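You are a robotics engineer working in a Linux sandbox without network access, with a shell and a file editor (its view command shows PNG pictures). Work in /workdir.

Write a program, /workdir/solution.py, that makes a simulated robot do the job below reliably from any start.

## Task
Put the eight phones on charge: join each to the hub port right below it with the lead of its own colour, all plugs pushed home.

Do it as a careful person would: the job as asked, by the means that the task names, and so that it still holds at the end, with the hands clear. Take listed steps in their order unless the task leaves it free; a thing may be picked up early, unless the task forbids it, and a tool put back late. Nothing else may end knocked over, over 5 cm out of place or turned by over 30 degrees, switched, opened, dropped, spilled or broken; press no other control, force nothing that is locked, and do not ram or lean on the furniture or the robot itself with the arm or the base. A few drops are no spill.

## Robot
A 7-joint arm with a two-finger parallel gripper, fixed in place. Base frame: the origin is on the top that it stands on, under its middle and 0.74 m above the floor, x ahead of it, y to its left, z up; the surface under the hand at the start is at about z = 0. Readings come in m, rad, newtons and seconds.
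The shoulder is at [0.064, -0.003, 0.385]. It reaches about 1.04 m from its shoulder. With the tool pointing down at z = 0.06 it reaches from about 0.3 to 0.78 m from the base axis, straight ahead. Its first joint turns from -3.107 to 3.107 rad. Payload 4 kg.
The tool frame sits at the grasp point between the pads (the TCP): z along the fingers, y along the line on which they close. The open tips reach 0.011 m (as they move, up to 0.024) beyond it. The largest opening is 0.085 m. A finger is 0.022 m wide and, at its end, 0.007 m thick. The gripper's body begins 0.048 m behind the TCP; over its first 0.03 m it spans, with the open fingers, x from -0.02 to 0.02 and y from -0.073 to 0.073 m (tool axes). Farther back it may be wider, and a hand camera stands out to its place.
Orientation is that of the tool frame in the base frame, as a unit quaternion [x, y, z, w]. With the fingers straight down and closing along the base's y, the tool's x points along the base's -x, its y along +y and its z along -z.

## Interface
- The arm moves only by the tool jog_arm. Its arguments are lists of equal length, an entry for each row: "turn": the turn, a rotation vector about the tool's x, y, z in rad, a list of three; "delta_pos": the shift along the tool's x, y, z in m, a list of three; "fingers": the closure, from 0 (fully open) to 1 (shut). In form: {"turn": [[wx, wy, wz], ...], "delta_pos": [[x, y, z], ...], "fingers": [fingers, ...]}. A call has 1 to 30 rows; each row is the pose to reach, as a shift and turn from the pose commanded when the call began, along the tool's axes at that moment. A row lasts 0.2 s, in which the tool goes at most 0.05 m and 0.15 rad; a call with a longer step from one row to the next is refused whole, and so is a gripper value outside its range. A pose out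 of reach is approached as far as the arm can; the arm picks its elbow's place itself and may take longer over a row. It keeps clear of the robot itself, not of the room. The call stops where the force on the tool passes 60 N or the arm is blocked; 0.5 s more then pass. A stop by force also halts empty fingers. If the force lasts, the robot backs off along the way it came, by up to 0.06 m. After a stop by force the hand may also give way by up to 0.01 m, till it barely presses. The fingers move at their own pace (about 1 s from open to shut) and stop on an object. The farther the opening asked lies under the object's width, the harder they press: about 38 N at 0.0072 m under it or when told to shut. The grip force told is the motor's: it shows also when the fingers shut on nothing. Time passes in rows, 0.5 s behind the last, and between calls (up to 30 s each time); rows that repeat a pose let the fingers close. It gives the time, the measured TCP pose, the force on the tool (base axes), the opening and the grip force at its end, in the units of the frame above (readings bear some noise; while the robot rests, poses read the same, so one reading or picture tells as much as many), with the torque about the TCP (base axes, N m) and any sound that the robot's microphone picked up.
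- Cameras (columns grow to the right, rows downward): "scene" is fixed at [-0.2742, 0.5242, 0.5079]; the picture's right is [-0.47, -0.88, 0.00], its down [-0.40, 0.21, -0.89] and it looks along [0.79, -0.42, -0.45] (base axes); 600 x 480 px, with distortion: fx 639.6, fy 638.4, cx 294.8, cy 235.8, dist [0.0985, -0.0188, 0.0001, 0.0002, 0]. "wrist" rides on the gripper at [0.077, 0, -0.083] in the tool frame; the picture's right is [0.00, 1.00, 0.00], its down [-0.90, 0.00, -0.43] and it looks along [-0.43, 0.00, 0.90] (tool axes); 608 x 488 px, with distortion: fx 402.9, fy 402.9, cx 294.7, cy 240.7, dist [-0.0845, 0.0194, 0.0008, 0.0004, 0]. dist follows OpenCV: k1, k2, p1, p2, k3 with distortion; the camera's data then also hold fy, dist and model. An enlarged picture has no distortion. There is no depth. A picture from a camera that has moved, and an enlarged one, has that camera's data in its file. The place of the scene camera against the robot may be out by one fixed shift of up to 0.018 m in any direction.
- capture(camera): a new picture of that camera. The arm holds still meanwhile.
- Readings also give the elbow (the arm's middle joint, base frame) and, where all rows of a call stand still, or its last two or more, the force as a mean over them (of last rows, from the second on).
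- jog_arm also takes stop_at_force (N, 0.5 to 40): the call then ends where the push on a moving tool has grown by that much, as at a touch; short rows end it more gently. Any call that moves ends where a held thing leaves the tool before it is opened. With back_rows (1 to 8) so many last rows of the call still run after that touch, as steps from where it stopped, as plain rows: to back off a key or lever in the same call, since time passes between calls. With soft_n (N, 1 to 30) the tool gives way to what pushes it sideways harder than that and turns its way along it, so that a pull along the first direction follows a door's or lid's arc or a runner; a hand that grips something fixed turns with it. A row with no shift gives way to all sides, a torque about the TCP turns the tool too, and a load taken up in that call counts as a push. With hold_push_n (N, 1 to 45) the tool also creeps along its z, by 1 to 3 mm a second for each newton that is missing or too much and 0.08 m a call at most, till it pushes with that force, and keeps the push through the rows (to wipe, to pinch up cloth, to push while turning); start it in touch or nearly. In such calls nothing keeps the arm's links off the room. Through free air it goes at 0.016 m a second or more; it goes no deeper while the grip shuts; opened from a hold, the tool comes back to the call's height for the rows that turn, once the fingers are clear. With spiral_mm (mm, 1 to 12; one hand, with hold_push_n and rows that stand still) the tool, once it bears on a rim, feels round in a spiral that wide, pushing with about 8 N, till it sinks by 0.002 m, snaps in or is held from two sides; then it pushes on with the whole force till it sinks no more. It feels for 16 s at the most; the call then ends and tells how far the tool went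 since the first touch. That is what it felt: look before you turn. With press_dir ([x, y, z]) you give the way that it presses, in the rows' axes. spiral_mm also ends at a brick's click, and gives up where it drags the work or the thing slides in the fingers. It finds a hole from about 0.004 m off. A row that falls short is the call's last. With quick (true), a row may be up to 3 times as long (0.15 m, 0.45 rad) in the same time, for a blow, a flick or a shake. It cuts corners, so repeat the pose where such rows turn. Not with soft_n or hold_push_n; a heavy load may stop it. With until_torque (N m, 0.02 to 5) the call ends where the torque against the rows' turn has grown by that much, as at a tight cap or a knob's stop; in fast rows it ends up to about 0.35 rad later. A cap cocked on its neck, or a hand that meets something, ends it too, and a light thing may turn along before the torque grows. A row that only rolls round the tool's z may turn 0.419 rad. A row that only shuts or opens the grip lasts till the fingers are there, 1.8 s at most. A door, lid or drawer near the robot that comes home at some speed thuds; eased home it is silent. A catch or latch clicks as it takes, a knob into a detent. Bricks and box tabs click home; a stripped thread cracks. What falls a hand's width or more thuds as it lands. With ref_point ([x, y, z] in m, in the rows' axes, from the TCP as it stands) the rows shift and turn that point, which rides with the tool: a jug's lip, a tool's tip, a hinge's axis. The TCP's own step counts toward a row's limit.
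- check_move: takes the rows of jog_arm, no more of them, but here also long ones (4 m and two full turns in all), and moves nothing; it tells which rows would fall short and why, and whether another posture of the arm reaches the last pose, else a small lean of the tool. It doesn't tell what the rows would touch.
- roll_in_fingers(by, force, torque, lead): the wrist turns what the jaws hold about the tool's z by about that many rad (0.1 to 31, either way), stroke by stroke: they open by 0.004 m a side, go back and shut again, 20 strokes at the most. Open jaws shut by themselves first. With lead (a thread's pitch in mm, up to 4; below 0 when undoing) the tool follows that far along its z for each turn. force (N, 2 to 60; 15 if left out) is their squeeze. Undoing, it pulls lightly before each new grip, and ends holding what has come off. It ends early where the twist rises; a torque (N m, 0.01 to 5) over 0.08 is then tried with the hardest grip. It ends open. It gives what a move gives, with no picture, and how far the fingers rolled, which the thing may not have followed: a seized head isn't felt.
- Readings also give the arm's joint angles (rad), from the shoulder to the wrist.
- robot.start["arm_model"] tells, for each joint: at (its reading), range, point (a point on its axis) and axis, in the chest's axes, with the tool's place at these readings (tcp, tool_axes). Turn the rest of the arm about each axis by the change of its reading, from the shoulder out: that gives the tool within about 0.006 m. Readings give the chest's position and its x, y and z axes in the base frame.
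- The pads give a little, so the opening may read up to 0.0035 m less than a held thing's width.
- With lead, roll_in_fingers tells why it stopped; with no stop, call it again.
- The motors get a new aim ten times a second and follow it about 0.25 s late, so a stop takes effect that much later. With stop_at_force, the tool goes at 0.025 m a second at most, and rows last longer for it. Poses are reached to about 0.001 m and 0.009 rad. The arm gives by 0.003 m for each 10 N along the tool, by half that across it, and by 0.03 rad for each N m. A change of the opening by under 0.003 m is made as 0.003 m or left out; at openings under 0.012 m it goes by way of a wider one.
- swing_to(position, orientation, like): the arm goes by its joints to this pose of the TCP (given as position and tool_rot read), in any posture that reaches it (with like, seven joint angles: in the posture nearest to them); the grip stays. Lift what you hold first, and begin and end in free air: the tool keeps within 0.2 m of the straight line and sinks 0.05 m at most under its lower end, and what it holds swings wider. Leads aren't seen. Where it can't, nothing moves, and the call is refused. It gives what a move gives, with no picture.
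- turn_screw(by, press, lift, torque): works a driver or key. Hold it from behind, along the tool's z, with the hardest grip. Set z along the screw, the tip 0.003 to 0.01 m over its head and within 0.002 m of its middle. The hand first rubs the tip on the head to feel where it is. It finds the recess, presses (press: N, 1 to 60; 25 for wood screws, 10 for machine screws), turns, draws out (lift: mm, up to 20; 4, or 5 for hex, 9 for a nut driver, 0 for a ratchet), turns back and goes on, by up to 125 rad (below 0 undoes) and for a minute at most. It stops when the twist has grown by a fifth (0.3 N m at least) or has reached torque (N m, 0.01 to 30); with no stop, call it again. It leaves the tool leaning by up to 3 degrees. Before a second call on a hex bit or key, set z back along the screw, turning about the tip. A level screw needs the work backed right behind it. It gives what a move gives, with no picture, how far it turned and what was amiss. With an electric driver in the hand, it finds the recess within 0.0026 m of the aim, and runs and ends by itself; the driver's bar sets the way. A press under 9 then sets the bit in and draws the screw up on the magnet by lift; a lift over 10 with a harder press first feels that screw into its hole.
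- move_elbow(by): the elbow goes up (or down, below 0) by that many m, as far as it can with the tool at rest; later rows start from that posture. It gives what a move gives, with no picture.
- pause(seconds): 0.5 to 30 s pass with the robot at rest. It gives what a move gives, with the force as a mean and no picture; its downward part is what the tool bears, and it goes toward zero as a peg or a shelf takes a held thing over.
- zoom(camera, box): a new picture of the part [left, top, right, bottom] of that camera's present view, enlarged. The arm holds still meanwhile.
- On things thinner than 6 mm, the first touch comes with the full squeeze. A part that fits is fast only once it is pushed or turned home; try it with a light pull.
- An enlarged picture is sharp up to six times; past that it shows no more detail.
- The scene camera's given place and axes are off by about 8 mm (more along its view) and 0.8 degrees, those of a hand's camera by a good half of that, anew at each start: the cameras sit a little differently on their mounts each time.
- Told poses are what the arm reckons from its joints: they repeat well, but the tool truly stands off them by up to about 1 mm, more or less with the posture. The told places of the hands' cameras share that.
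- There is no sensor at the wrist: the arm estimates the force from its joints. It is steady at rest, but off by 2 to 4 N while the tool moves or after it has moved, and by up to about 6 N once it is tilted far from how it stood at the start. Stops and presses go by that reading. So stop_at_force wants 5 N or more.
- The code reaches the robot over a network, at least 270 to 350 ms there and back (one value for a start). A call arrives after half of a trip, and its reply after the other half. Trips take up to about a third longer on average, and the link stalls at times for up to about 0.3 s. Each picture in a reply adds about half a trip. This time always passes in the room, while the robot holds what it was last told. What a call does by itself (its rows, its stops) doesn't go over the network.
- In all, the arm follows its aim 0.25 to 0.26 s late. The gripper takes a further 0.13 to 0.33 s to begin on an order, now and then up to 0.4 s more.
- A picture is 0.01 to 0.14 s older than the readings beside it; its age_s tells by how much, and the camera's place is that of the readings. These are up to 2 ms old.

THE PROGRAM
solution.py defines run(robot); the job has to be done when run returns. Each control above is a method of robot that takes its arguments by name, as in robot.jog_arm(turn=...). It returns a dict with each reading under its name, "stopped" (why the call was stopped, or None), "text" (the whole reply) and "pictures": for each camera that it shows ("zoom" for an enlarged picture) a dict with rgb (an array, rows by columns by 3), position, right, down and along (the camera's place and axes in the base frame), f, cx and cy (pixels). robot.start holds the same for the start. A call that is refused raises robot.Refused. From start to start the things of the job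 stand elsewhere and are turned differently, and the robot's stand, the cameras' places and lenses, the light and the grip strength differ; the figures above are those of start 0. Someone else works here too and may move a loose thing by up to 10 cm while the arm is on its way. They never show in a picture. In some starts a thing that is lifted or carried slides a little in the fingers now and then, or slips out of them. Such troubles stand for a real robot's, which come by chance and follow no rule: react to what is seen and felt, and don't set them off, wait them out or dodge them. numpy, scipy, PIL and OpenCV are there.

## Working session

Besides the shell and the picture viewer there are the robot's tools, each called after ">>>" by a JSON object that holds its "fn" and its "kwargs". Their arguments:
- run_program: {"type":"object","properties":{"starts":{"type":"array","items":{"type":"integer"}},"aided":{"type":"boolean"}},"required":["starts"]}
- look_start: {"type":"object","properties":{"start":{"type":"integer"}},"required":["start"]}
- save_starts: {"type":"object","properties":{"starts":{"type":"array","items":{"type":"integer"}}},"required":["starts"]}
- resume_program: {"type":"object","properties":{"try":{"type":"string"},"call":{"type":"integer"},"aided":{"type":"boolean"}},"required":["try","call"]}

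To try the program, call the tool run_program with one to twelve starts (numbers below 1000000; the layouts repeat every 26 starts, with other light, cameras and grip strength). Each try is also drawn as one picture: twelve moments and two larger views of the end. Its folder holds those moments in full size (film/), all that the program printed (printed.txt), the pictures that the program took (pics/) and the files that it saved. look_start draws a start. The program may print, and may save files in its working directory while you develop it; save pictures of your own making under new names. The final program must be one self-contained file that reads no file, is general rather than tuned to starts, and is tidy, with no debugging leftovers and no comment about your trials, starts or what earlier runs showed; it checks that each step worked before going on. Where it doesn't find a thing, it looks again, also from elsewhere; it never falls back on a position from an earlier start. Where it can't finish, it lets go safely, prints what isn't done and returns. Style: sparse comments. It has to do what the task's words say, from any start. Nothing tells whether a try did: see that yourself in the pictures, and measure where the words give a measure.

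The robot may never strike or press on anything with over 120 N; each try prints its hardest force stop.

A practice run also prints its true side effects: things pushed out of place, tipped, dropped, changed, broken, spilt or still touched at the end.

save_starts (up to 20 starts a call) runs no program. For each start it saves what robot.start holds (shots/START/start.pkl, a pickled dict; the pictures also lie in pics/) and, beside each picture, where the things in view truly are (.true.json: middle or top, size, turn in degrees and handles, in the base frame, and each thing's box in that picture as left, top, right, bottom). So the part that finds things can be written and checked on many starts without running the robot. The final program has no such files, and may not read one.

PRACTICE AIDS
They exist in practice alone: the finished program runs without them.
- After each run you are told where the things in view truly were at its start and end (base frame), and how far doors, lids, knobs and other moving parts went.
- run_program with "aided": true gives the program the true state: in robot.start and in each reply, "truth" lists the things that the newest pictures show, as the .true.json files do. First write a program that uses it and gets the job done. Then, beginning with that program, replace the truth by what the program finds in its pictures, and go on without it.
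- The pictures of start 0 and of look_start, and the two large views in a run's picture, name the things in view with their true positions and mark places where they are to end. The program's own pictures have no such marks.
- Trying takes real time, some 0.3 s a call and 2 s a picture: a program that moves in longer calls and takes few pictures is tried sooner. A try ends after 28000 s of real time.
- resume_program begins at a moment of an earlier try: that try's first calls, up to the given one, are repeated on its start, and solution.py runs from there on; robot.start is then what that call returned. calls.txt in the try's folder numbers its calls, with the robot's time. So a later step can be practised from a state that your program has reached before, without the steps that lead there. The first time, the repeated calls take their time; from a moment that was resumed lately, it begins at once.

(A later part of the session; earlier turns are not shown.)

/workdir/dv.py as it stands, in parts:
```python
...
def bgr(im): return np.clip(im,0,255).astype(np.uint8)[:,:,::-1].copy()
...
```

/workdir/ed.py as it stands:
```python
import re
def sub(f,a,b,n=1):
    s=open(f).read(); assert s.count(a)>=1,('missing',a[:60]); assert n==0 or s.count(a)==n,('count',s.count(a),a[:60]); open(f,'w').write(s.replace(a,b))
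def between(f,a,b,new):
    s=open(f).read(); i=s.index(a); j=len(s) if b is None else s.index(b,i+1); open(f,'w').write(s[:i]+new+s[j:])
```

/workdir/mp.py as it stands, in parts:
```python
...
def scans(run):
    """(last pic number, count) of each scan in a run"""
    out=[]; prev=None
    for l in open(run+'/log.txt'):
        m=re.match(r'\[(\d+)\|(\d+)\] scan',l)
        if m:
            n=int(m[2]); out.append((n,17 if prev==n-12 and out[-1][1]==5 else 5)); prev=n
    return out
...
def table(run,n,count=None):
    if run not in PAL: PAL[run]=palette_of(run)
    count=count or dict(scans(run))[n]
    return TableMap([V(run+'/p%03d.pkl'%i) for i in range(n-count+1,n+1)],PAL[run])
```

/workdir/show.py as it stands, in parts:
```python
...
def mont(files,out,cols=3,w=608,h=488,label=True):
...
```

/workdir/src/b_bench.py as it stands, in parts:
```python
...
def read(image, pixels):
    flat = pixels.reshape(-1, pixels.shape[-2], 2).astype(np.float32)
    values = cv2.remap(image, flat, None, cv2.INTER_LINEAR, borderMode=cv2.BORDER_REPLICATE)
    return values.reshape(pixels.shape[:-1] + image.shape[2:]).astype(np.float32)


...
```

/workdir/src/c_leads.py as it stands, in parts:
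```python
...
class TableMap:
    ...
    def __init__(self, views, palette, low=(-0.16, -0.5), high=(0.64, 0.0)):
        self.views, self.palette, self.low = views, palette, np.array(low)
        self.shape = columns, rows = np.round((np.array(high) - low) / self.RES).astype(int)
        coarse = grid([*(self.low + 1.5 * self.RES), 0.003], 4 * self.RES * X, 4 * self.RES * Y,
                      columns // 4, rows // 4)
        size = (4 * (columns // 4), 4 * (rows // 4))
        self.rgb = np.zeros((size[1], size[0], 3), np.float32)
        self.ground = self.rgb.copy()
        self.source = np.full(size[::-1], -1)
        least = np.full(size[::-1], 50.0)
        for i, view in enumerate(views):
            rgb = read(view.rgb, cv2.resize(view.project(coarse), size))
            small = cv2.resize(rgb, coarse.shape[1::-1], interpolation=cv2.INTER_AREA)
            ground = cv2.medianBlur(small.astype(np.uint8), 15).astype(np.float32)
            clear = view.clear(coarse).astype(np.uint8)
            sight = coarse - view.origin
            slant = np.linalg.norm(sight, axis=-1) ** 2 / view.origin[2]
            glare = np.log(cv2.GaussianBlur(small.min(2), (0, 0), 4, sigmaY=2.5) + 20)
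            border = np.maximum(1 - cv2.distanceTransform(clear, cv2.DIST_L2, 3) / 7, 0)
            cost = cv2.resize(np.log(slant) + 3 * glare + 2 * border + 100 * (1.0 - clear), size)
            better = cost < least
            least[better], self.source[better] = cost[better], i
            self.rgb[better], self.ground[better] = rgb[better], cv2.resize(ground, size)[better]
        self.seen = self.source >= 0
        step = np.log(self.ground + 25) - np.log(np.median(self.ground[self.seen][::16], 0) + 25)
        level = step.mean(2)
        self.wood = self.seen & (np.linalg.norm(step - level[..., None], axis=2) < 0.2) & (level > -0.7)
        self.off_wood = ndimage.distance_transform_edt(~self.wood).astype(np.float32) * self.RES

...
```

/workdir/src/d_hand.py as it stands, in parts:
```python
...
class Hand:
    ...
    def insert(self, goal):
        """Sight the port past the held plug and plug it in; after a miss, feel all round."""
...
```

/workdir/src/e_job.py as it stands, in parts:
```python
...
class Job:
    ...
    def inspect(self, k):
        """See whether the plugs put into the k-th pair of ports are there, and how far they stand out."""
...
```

```bash
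cd /workdir && cat src/e_job.py; cat src/dev.py; cat t23.py; cat build.py
```

```text
# The job

FLUSH = 0.0004
SCANS = (
    [(x, y, 0.25) for x, y in ((0.12, -0.37), (0.06, -0.22), (0.24, -0.22), (0.42, -0.22), (0.37, -0.37))],
    [(x, y, 0.19) for y, way in ((-0.4, -1), (-0.27, 1), (-0.14, -1)) for x in (0.02, 0.17, 0.32, 0.47)[::way]],
)


def in_zone(points, k):
    """Which points lie where the k-th lead is laid while it is plugged in."""
    return (np.abs(points[..., 0] - k * PITCH - 0.04) < 0.07) & (points[..., 1] > -0.185)


def touching(one, other):
    gaps = np.linalg.norm(one.points[:, None] - other.points, axis=2) - one.radii[:, None] - other.radii
    return np.nonzero(gaps < -0.001)


def covers(one, other):
    mine, theirs = touching(one, other)
    return len(mine) > 0 and one.shown[mine].min() > other.shown[theirs].min()


def finger_room(plug, leads):
    """The room left between the opened fingers and whatever lies beside the plug or cable."""
    points = np.vstack([lead.points for lead in leads.values()])
    radii = np.concatenate([lead.radii for lead in leads.values()])
    across, along = np.abs((points - plug.centre[:2]) @ turn_z(plug.yaw)[:2, :2] + [0, 0.006]).T
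    beside = across > 0.004
    outer = max(plug.kind.width + SLACK, 0.013) / 2 + FINGER_THICK
    gaps = np.hypot(np.maximum(across - outer, 0), np.maximum(along - FINGER_HALF, 0)) - radii
    return gaps[beside].min(initial=1.0)


def turned_over(lead):
    """Whether the cable bends to the wrong side on its way from the wide plug to the small one."""
    steps = np.diff(lead.cable, axis=0)
    return wrap(np.diff(np.arctan2(steps[:, 1], steps[:, 0]))).sum() < -0.5


def cord_at(lead, index):
    way = lead.cable[index - 2] - lead.cable[index + 2]
    return Plug(CORD, np.append(lead.cable[index, :2], 0.002), np.arctan2(-way[0], way[1]))


class Job:
    def __init__(self, arm):
        self.arm = arm
        phone_ports, colours = survey(arm)
        self.seats = {(k, kind): seat(kind, ports[k]) for k in range(PORTS)
                      for kind, ports in ((WIDE, port_places(0)), (SMALL, phone_ports))}
        self.palette = Palette(colours)
        self.hand = Hand(arm, self.palette)
        self.table, self.standoffs = None, {}
        self.presses, self.unplugs = Counter(), Counter()

    def pending(self, k):
        """The plugs not yet home. One that has had a second, firm push gets a wider margin."""
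        return [kind for kind in (WIDE, SMALL)
                if self.standoffs.get((k, kind), np.inf) > FLUSH + 0.0004 * self.presses[k, kind]]

    def forget(self, k, kind):
        del self.standoffs[k, kind], self.presses[k, kind]

    def plugged(self, k):
        return [kind for kind in (WIDE, SMALL) if (k, kind) in self.standoffs]

    def inspect(self, k):
        """See whether the plugs put into the k-th pair of ports are there, and how far they stand out."""
        arm = self.arm
        for kind in self.plugged(k):
            goal, spot = self.seats[k, kind], np.array([k * PITCH - 0.04, 0.03, 0.16])
            arm.set_opening(OPENING)
            if np.linalg.norm(arm.aim - spot) > 0.005:
                self.hand.go(spot, 0.0, 0.15)
            self.standoffs[k, kind] = standoff(Closeup(arm.zoom(goal.centre), self.palette, k), goal)
            if self.standoffs[k, kind] is None:
                self.forget(k, kind)
        self.hand.obstacles = obstacles([self.seats[key] for key in self.standoffs if key[0] != k])
        note('inspect', k, [round(float(self.standoffs.get((k, kind), -1)) * 1000, 1) for kind in (WIDE, SMALL)])

    def scan(self):
        """Map the table, from more places if a loose lead does not show whole."""
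        arm = self.arm
        doubtful = [k for k in range(PORTS) if not self.plugged(k)]
        self.hand.rise(0.22)
        arm.set_opening(OPENING)
        views, leads = [], {}
        for places in SCANS:
            for place in np.array(places):
                if not views:
                    arm.swing(place, 0.0, 0.15)
                arm.travel((place, 0.0, 0.15))
                views.append(arm.look())
            self.table = TableMap(views, self.palette)
            for k, lead in self.table.leads(doubtful).items():
                leads[k] = max(leads.get(k, lead), lead, key=lambda one: len(one.plugs) + one.support)
            note('scan', ' '.join('%d:%d/%.1f' % (k, len(lead.plugs), lead.support) for k, lead in leads.items()), picture(self.table, leads))
            doubtful = [k for k in doubtful if k not in leads or len(leads[k].plugs) < 2]
            if not doubtful:
                break
        return leads

    def free_spot(self, k, now, leads, tilt):
        """Where the k-th lead can wait for its turn, as a frame at its bend, and whether to drag it there."""
        table = self.table
        taken = (~table.wood).astype(np.uint8)
        for j, lead in leads.items():
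            for pixel, radius in zip(table.pixels(lead.points), lead.radii):
                if j != k:
                    cv2.circle(taken, pixel.astype(int), int(radius / table.RES) + 2, 1, -1)
        room = cv2.distanceTransform(1 - taken, cv2.DIST_L2, 3) * table.RES
        shape = grid([-0.033, 0, 0], 0.011 * X, 0.014 * Y, 7, 11).reshape(-1, 3)
        splayed = shape * (1 + np.outer(shape[:, 1], 5 * X))
        lead = leads[k]
        start = lead.cable[len(lead.cable) // 2] * [1, 1, 0]
        trails = len(lead.plugs) == 2 and not turned_over(lead) and all(abs(p.yaw) < 0.8 for p in lead.plugs.values())

        def cost(points):
            crowding = np.mean(np.maximum(1 - read(room, table.pixels(points)) / 0.025, 0) ** 2)
            return 2 * crowding + sum(in_zone(points, j).any() for j in range(now, k + 1))

        options = []
        for yaw in (0.0, np.pi / 2):
            for bend in grid([0.06, -0.43, 0], 0.02 * X, 0.02 * Y, 23, 11).reshape(-1, 3):
                spot, shift = Frame(bend, yaw), bend - start
                options.append((cost(spot.out(splayed)) + 0.3 + 0.01 * yaw + 0.02 * abs(bend[0] - 0.25), spot, False))
                if trails and not yaw and abs(shift[0]) < -0.7 * shift[1] - 0.03:
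                    way = read(room, table.pixels(np.linspace(start, bend, 30)))
                    effort = 2 * np.mean(way < 0.012) + 0.5 * abs(shift[0]) - 0.1 * shift[1]
                    options.append((cost(spot.out(shape)) + effort, spot, True))
        for _, spot, dragged in sorted(options, key=lambda option: option[0]):
            wide = Plug(WIDE, spot.out([-0.02, 0.12, 0.004]), spot.yaw)
            if (self.hand.can_hold(Plug(CORD, spot.origin + 0.002 * Z, spot.yaw + np.pi / 2), tilt)
                    and self.hand.best_tilt(wide, self.seats[k, WIDE]) is not None):
                return spot, dragged
        raise Setback('there is no room to put a lead aside')

    def park(self, k, now, leads):
        """Take a lead by its cable, as near to the middle as there is room, and put it aside."""
        hand, lead = self.hand, leads[k]
        middle = len(lead.cable) // 2
        cords = {i: cord_at(lead, middle + i) for i in range(-20, 21)}
        order = sorted(cords, key=lambda i: abs(i) + 4000 * max(0.003 - finger_room(cords[i], leads), 0))
        cord = next((cords[i] for i in order
                     if not self.table.cluttered(cords[i]) and hand.best_tilt(cords[i]) is not None), cords[0])
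        tilt = hand.tilt_for(cord)
        spot, dragged = self.free_spot(k, now, leads, tilt)
        note('park', k, 'drag' if dragged else 'lift', order[0], cord.centre, spot.origin, spot.yaw)
        hand.take_cord(k, cord, lead.cable, tilt)
        if dragged:
            hand.drag(cord, (spot.origin - lead.cable[middle]) * [1, 1, 0])
        else:
            hand.move_by_bend(spot)

    def tilt_beside(self, k, plug):
        """The tilt for bringing a plug to its port past the lead's other, seated plug; or None."""
        hand, others = self.hand, self.hand.obstacles
        if self.table.cluttered(plug):
            return None
        hand.obstacles = np.vstack([others, obstacles([self.seats[k, WIDE if plug.kind is SMALL else SMALL]])])
        tilt = hand.best_tilt(plug, self.seats[k, plug.kind])
        hand.obstacles = others
        return tilt

    def first_plug(self, k, misses):
        """Clear the way for the k-th lead, or else plug it into the hub."""
        hand, goal = self.hand, self.seats[k, WIDE]
        leads = self.scan()
        if k not in leads:
            raise Setback('its lead is not to be seen')
        first = next((j for j in leads if j != k and in_zone(leads[j].points, k).any()), k)
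        for _ in leads:
            first = next((j for j in leads if j != first and covers(leads[j], leads[first])), first)
        wide, small = leads[k].plugs.get(WIDE), leads[k].plugs.get(SMALL)
        if (first != k or wide is None or misses % 3 == 2 or self.unplugs[k] > 1 or turned_over(leads[k])
                or finger_room(wide, leads) < 0.001 or self.table.cluttered(wide) or hand.best_tilt(wide, goal) is None):
            self.unplugs[first] = 0
            return self.park(first, k, leads)
        wide = hand.take(k, wide, goal)
        if (small and np.linalg.norm((wide.centre - goal.centre)[:2]) < 0.06 and abs(wide.yaw) < 0.5
                and self.tilt_beside(k, small) is not None):
            hand.lift_to_port(wide, goal)
        else:
            hand.lay_at_hub(goal)
        self.plug_in(k)

    def second_plug(self, k, kind):
        """Plug in the free end of a lead; if that cannot be got at, pull the other end out again."""
        arm, hand, goal = self.arm, self.hand, self.seats[k, kind]
        near = np.array([k * PITCH + 0.05, -0.075, 0.0])
        arm.set_opening(OPENING)
        for offset, yaw in (([-0.02, -0.04, 0.16], 0.0), ([0.02, -0.12, 0.17], 0.2), ([-0.06, -0.02, 0.15], -0.3),
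                            ([0.06, -0.02, 0.15], 0.0)):
            hand.go(near + offset, yaw, 0.1)
            plug = find_plug(arm.look(), self.palette, k, kind, near, 0.12)
            if plug:
                break
        if plug is None or self.tilt_beside(k, plug) is None:
            note('EV cannot', plug and (plug.centre - k * PITCH * X, round(plug.yaw, 2)))
            return self.unplug(k, self.plugged(k)[0])
        hand.obstacles = obstacles([self.seats[key] for key in self.standoffs])
        hand.lift_to_port(hand.take(k, plug, goal), goal)
        self.plug_in(k)

    def take_plugged(self, k, kind):
        goal = self.seats[k, kind]
        try:
            self.hand.take_from_port(goal._replace(centre=goal.centre - self.standoffs[k, kind] * Y))
        finally:
            if self.arm.width < kind.width / 2:
                self.forget(k, kind)

    def unplug(self, k, kind):
        note('EV unplug')
        self.unplugs[k] += 1
        self.take_plugged(k, kind)
        self.hand.let_go()
        self.inspect(k)

    def plug_in(self, k):
        hand, kind = self.hand, self.hand.held
        self.standoffs[k, kind] = kind.nose
        if not hand.insert(self.seats[k, kind]):
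            raise Setback('the plug did not go in')
        hand.release()
        self.inspect(k)

    def press_home(self, k, kind):
        note('EV press')
        self.presses[k, kind] += 1
        self.take_plugged(k, kind)
        self.hand.push(self.hand.pose(self.seats[k, kind].centre)[0])
        self.hand.release()
        self.inspect(k)

    def step(self, k, misses):
        """Do the next thing that the k-th lead needs, after so many setbacks in a row."""
        kind, plugged = self.pending(k)[0], self.plugged(k)
        if not plugged:
            self.first_plug(k, misses)
        elif kind in plugged and self.presses[k, kind] < 3:
            self.press_home(k, kind)
        elif kind in plugged:
            self.unplug(k, kind)
        elif misses % 3 == 2:
            self.unplug(k, plugged[0])
        else:
            self.second_plug(k, kind)

    def connect(self, k):
        """Work on the k-th lead until both its plugs are seen to be home, or setbacks abound."""
        misses = 0
        for turn in range(24):
            try:
                if misses or not turn:
                    self.inspect(k)
                if not self.pending(k) or misses > 5:
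                    return
                self.step(k, misses)
                misses = 0
            except (Setback, ValueError, self.arm.robot.Refused) as setback:
                note('SETBACK', k, setback, traceback.format_exc() if isinstance(setback, ValueError) else '')
                misses += 1
                self.hand.let_go()

    def work(self):
        """Go round the phones until a look at all the plugs finds nothing left to do."""
        for _ in range(3):
            for k in filter(self.pending, range(PORTS)):
                note('=== port', k, self.arm.reading['clock'])
                self.connect(k)
            for k in reversed(range(PORTS)):
                self.inspect(k)
            if not any(map(self.pending, range(PORTS))):
                return


def run(robot):
    arm, job = Arm(robot), None
    try:
        job = Job(arm)
        job.work()
    except (Trouble, Setback, robot.Refused) as trouble:
        print('Stopped:', trouble)
        if job:
            job.hand.let_go()
    arm.move(np.append(arm.aim[:2], max(arm.aim[2], 0.25)))
    undone = [k + 1 for k in range(PORTS) if not job or job.pending(k)]
    print(f'Not on charge: the phones at ports {undone}.' if undone else 'All phones are on charge.')


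import pickle, time, traceback
np.set_printoptions(precision=4, suppress=True, linewidth=200)
_LOG = []
def note(*a):
    if not _LOG: _LOG.append(open('log.txt', 'w'))
    print('[%d|%d]' % (Spy.calls, Spy.pics), *[('%.4f' % x if isinstance(x, (float, np.floating)) else x) for x in a], file=_LOG[0], flush=True)
class Spy:
    calls = 0; pics = 0; truth = None
    def __init__(s, robot): s._r = robot; s.start = robot.start; s.Refused = robot.Refused
    def __getattr__(s, name):
        def call(**kw):
            o = getattr(s._r, name)(**kw); Spy.calls += 1
            if o.get('truth'): Spy.truth = o['truth']
            if o.get('stopped') or 'heard' in o['text']: note('  !', name, o.get('stopped'), [l for l in o['text'].split('\n') if 'heard' in l])
            return o
        return call
def keep(arm, view, tag=''):
    Spy.pics += 1
    p = dict(view.picture); p['png'] = cv2.imencode('.jpg', p.pop('rgb')[:, :, ::-1], [cv2.IMWRITE_JPEG_QUALITY, 97, cv2.IMWRITE_JPEG_SAMPLING_FACTOR, cv2.IMWRITE_JPEG_SAMPLING_FACTOR_444])[1]
    p.update(frame=(arm.frame.origin, arm.frame.yaw), mount=arm.mount_error, truth=Spy.truth, width=arm.width)
    pickle.dump(p, open('p%03d.pkl' % Spy.pics, 'wb')); return view
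_look = Arm.look
Arm.look = lambda s, *a, **k: keep(s, _look(s, *a, **k))
_zoom = Arm.zoom
Arm.zoom = lambda s, *a, **k: keep(s, _zoom(s, *a, **k))
NAMES = 'red yellow blue white green purple orange black'.split()
def check(arm, k, plug, look=False):
    """error of a plug estimate against the truth, plug axes, mm"""
    if look and Spy.truth: arm.look()
    if plug is None or not Spy.truth or plug.kind is CORD: return ''
    ts = [t for t in Spy.truth if t['name'].startswith(plug.kind.name) and (k is None or NAMES[k] in t['name'])]
    if not ts: return 'no truth'
    t = min(ts, key=lambda t: np.linalg.norm(arm.frame.into(t['centre']) - plug.centre))
    yaw = wrap(np.radians(t['yaw']) - arm.frame.yaw)
    if np.linalg.norm(arm.frame.into(t['centre']) - plug.centre) > 0.04: return 'no truth'
    e = (arm.frame.into(t['centre']) - plug.centre) @ turn_z(plug.yaw) - (0.00025 * Y if plug.kind is WIDE else -0.001 * Y)
    return 'TRUE%s dyaw %.0f tilt %s' % (np.round(e * 1000, 1), np.degrees(wrap(yaw - plug.yaw)), t['tilt'])
def picture(tm, leads, k=1.0):
    im = np.clip(tm.rgb, 0, 255).astype(np.uint8)[:, :, ::-1].copy()
    px = lambda p: np.round((tm.pixels(p) + .5) * k).astype(np.int32)
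    for l in leads.values():
        for q, v in zip(px(l.cable), l.shown): cv2.circle(im, tuple(q), 1, (255, 255, 0) if v > .4 else (255, 0, 255), -1)
        for p in l.plugs.values():
            R = turn_z(p.yaw); w = p.kind.width / 2
            cv2.polylines(im, [px(p.centre + np.array([[-w, -.011, 0], [w, -.011, 0], [w, .011, 0], [0, .02, 0], [-w, .011, 0]]) @ R.T)], True, (255, 0, 255) if p.kind is WIDE else (255, 255, 0), 1)
    im = im[::-1].copy()
    for j, l in leads.items():
        for p in l.plugs.values():
            q = px(p.centre); cv2.putText(im, '%s%.0f' % ('RYBWGPOK'[j], p.score * 100), (q[0] - 14, im.shape[0] - q[1] - int(22 * k)), 0, .4, (0, 0, 0), 1)
    cv2.imwrite('map%03d.jpg' % Spy.pics, im); return 'map%03d' % Spy.pics
from mp import *
ims=[]
for run,n in (('runs/032_start24',612),('runs/032_start22',41),('runs/032_start18',160),('runs/032_start14',117)):
    tm=table(run,n); im=bgr(tm.rgb); im[tm.off_wood>0]//=2; im[tm.off_wood>.016,2]=255; ims.append(im[::-1].copy())
mont(ims,'v/m.jpg',2,640,400)
import sys,glob,re,ast
# usage: build.py dev [mainfile] | final
parts=sorted(glob.glob('src/[a-z]_*.py'))
if sys.argv[1]=='dev':
    s=''.join(open(f).read() for f in parts)+open('src/dev.py').read()
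    if len(sys.argv)>2: s+='\n\n'+open(sys.argv[2]).read()
    s+='''

_run = run
def run(robot):
    try: _run(Spy(robot))
    except BaseException as e:
        note(traceback.format_exc()); print('CRASH', repr(e)[:200])
'''
else:
    s=''.join(open(f).read() for f in parts)
    lines=s.split('\n'); drop=set()
    for n in ast.walk(ast.parse(s)):
        if isinstance(n,ast.Expr) and isinstance(n.value,ast.Call) and getattr(n.value.func,'id','')=='note':
            drop|=set(range(n.lineno-1,n.end_lineno))
    s='\n'.join(l for i,l in enumerate(lines) if i not in drop)
    assert 'note(' not in s
compile(s,'solution.py','exec')
open('solution.py','w').write(s); print(len(s.split('\n')),'lines')
```

```bash
cd /workdir && cat mp.py && cat > t24.py <<'E'
from mp import *
ims=[]
for run,n in (('runs/032_start24',612),('runs/032_start22',41),('runs/032_start18',160),('runs/032_start14',117)):
    tm=table(run,n); im=bgr(tm.rgb); ims.append(im[::-1].copy())
    g=tm.ground[tm.seen][::16]; print(np.median(g,0))
mont(ims,'v/m.jpg',2,640,400)
E
python3 build.py dev && python3 t24.py
```

```text
from dv import *
import re
def scans(run):
    """(last pic number, count) of each scan in a run"""
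    out=[]; prev=None
    for l in open(run+'/log.txt'):
        m=re.match(r'\[(\d+)\|(\d+)\] scan',l)
        if m:
            n=int(m[2]); out.append((n,17 if prev==n-12 and out[-1][1]==5 else 5)); prev=n
    return out
PAL={}
def table(run,n,count=None):
    if run not in PAL: PAL[run]=palette_of(run)
    count=count or dict(scans(run))[n]
    return TableMap([V(run+'/p%03d.pkl'%i) for i in range(n-count+1,n+1)],PAL[run])
1527 lines
[254.     254.     179.3594]
[156.375  132.5781  93.875 ]
[219.3281 177.75   133.7344]
[218.25   173.8594 115.1094]
```

View /workdir/v/m.jpg

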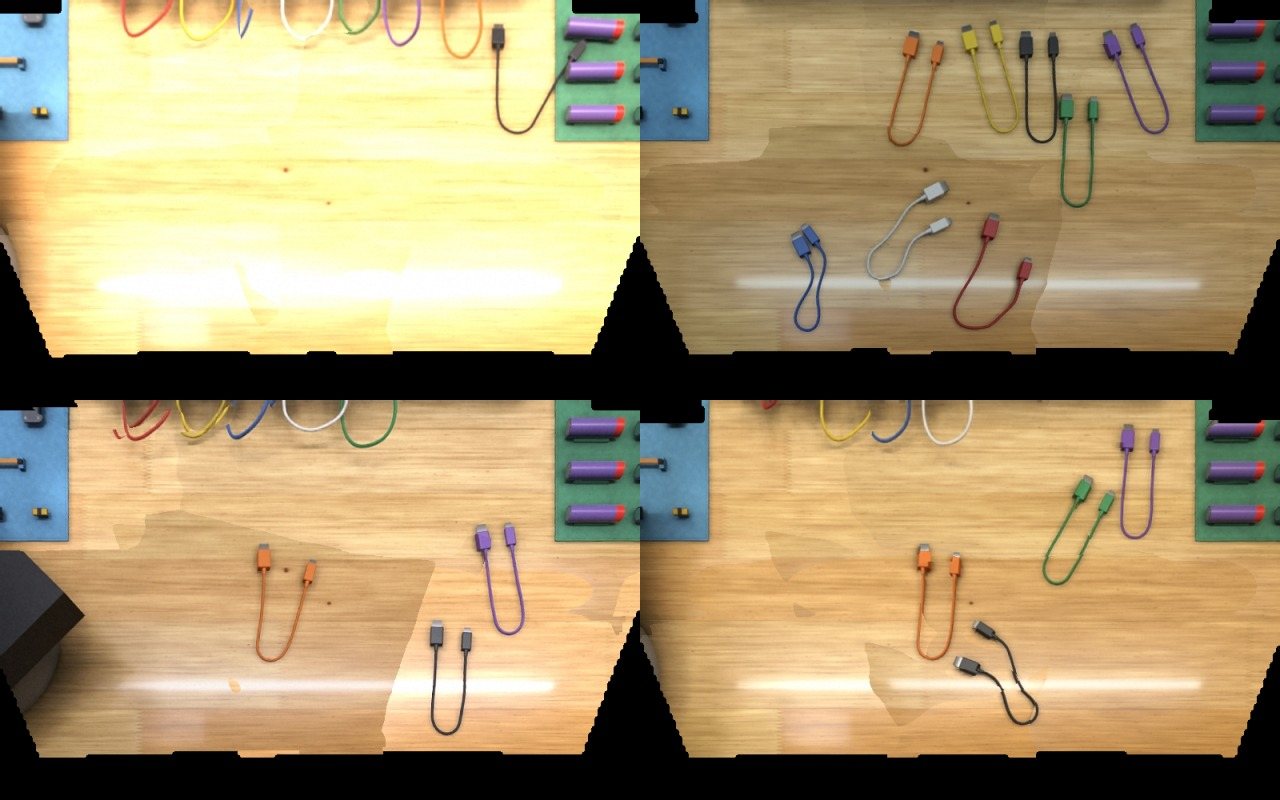

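```bash
cd /workdir && python3 - <<'E'
from ed import *
import inspect
print(inspect.getsource(sub))
E
python3 - <<'E'
import sys; sys.path.insert(0,'/workdir')
p='/workdir/src/c_leads.py'; s=open(p).read()
old=s[s.index("        step = np.log(self.ground + 25)"):s.index("        self.off_wood =")]
new='''        red = self.ground[..., 0]
        self.wood = (red > self.ground.max(2) - 3) & (red > 0.45 * np.median(red[self.seen]))
'''
open(p,'w').write(s.replace(old,new))
E
cd /workdir && python3 build.py dev && cat > t23.py <<'E'
from mp import *
ims=[]
for run in ('runs/032_start24','runs/032_start22','runs/032_start18','runs/032_start14','runs/032_start6','runs/032_start15','runs/032_start17','runs/032_start19'):
    n=scans(run)[0][0]
    tm=table(run,n); im=bgr(tm.rgb); im[tm.off_wood>0]//=2; im[tm.off_wood>.016,2]=255; ims.append(im[::-1].copy())
tm=table('runs/032_start24',612); im=bgr(tm.rgb); im[tm.off_wood>0]//=2; im[tm.off_wood>.016,2]=255; ims.append(im[::-1].copy())
mont(ims,'v/m.jpg',3,480,300)
E
python3 t23.py
```

```text
def sub(f,a,b,n=1):
    s=open(f).read(); assert s.count(a)>=1,('missing',a[:60]); assert n==0 or s.count(a)==n,('count',s.count(a),a[:60]); open(f,'w').write(s.replace(a,b))

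1526 lines
```

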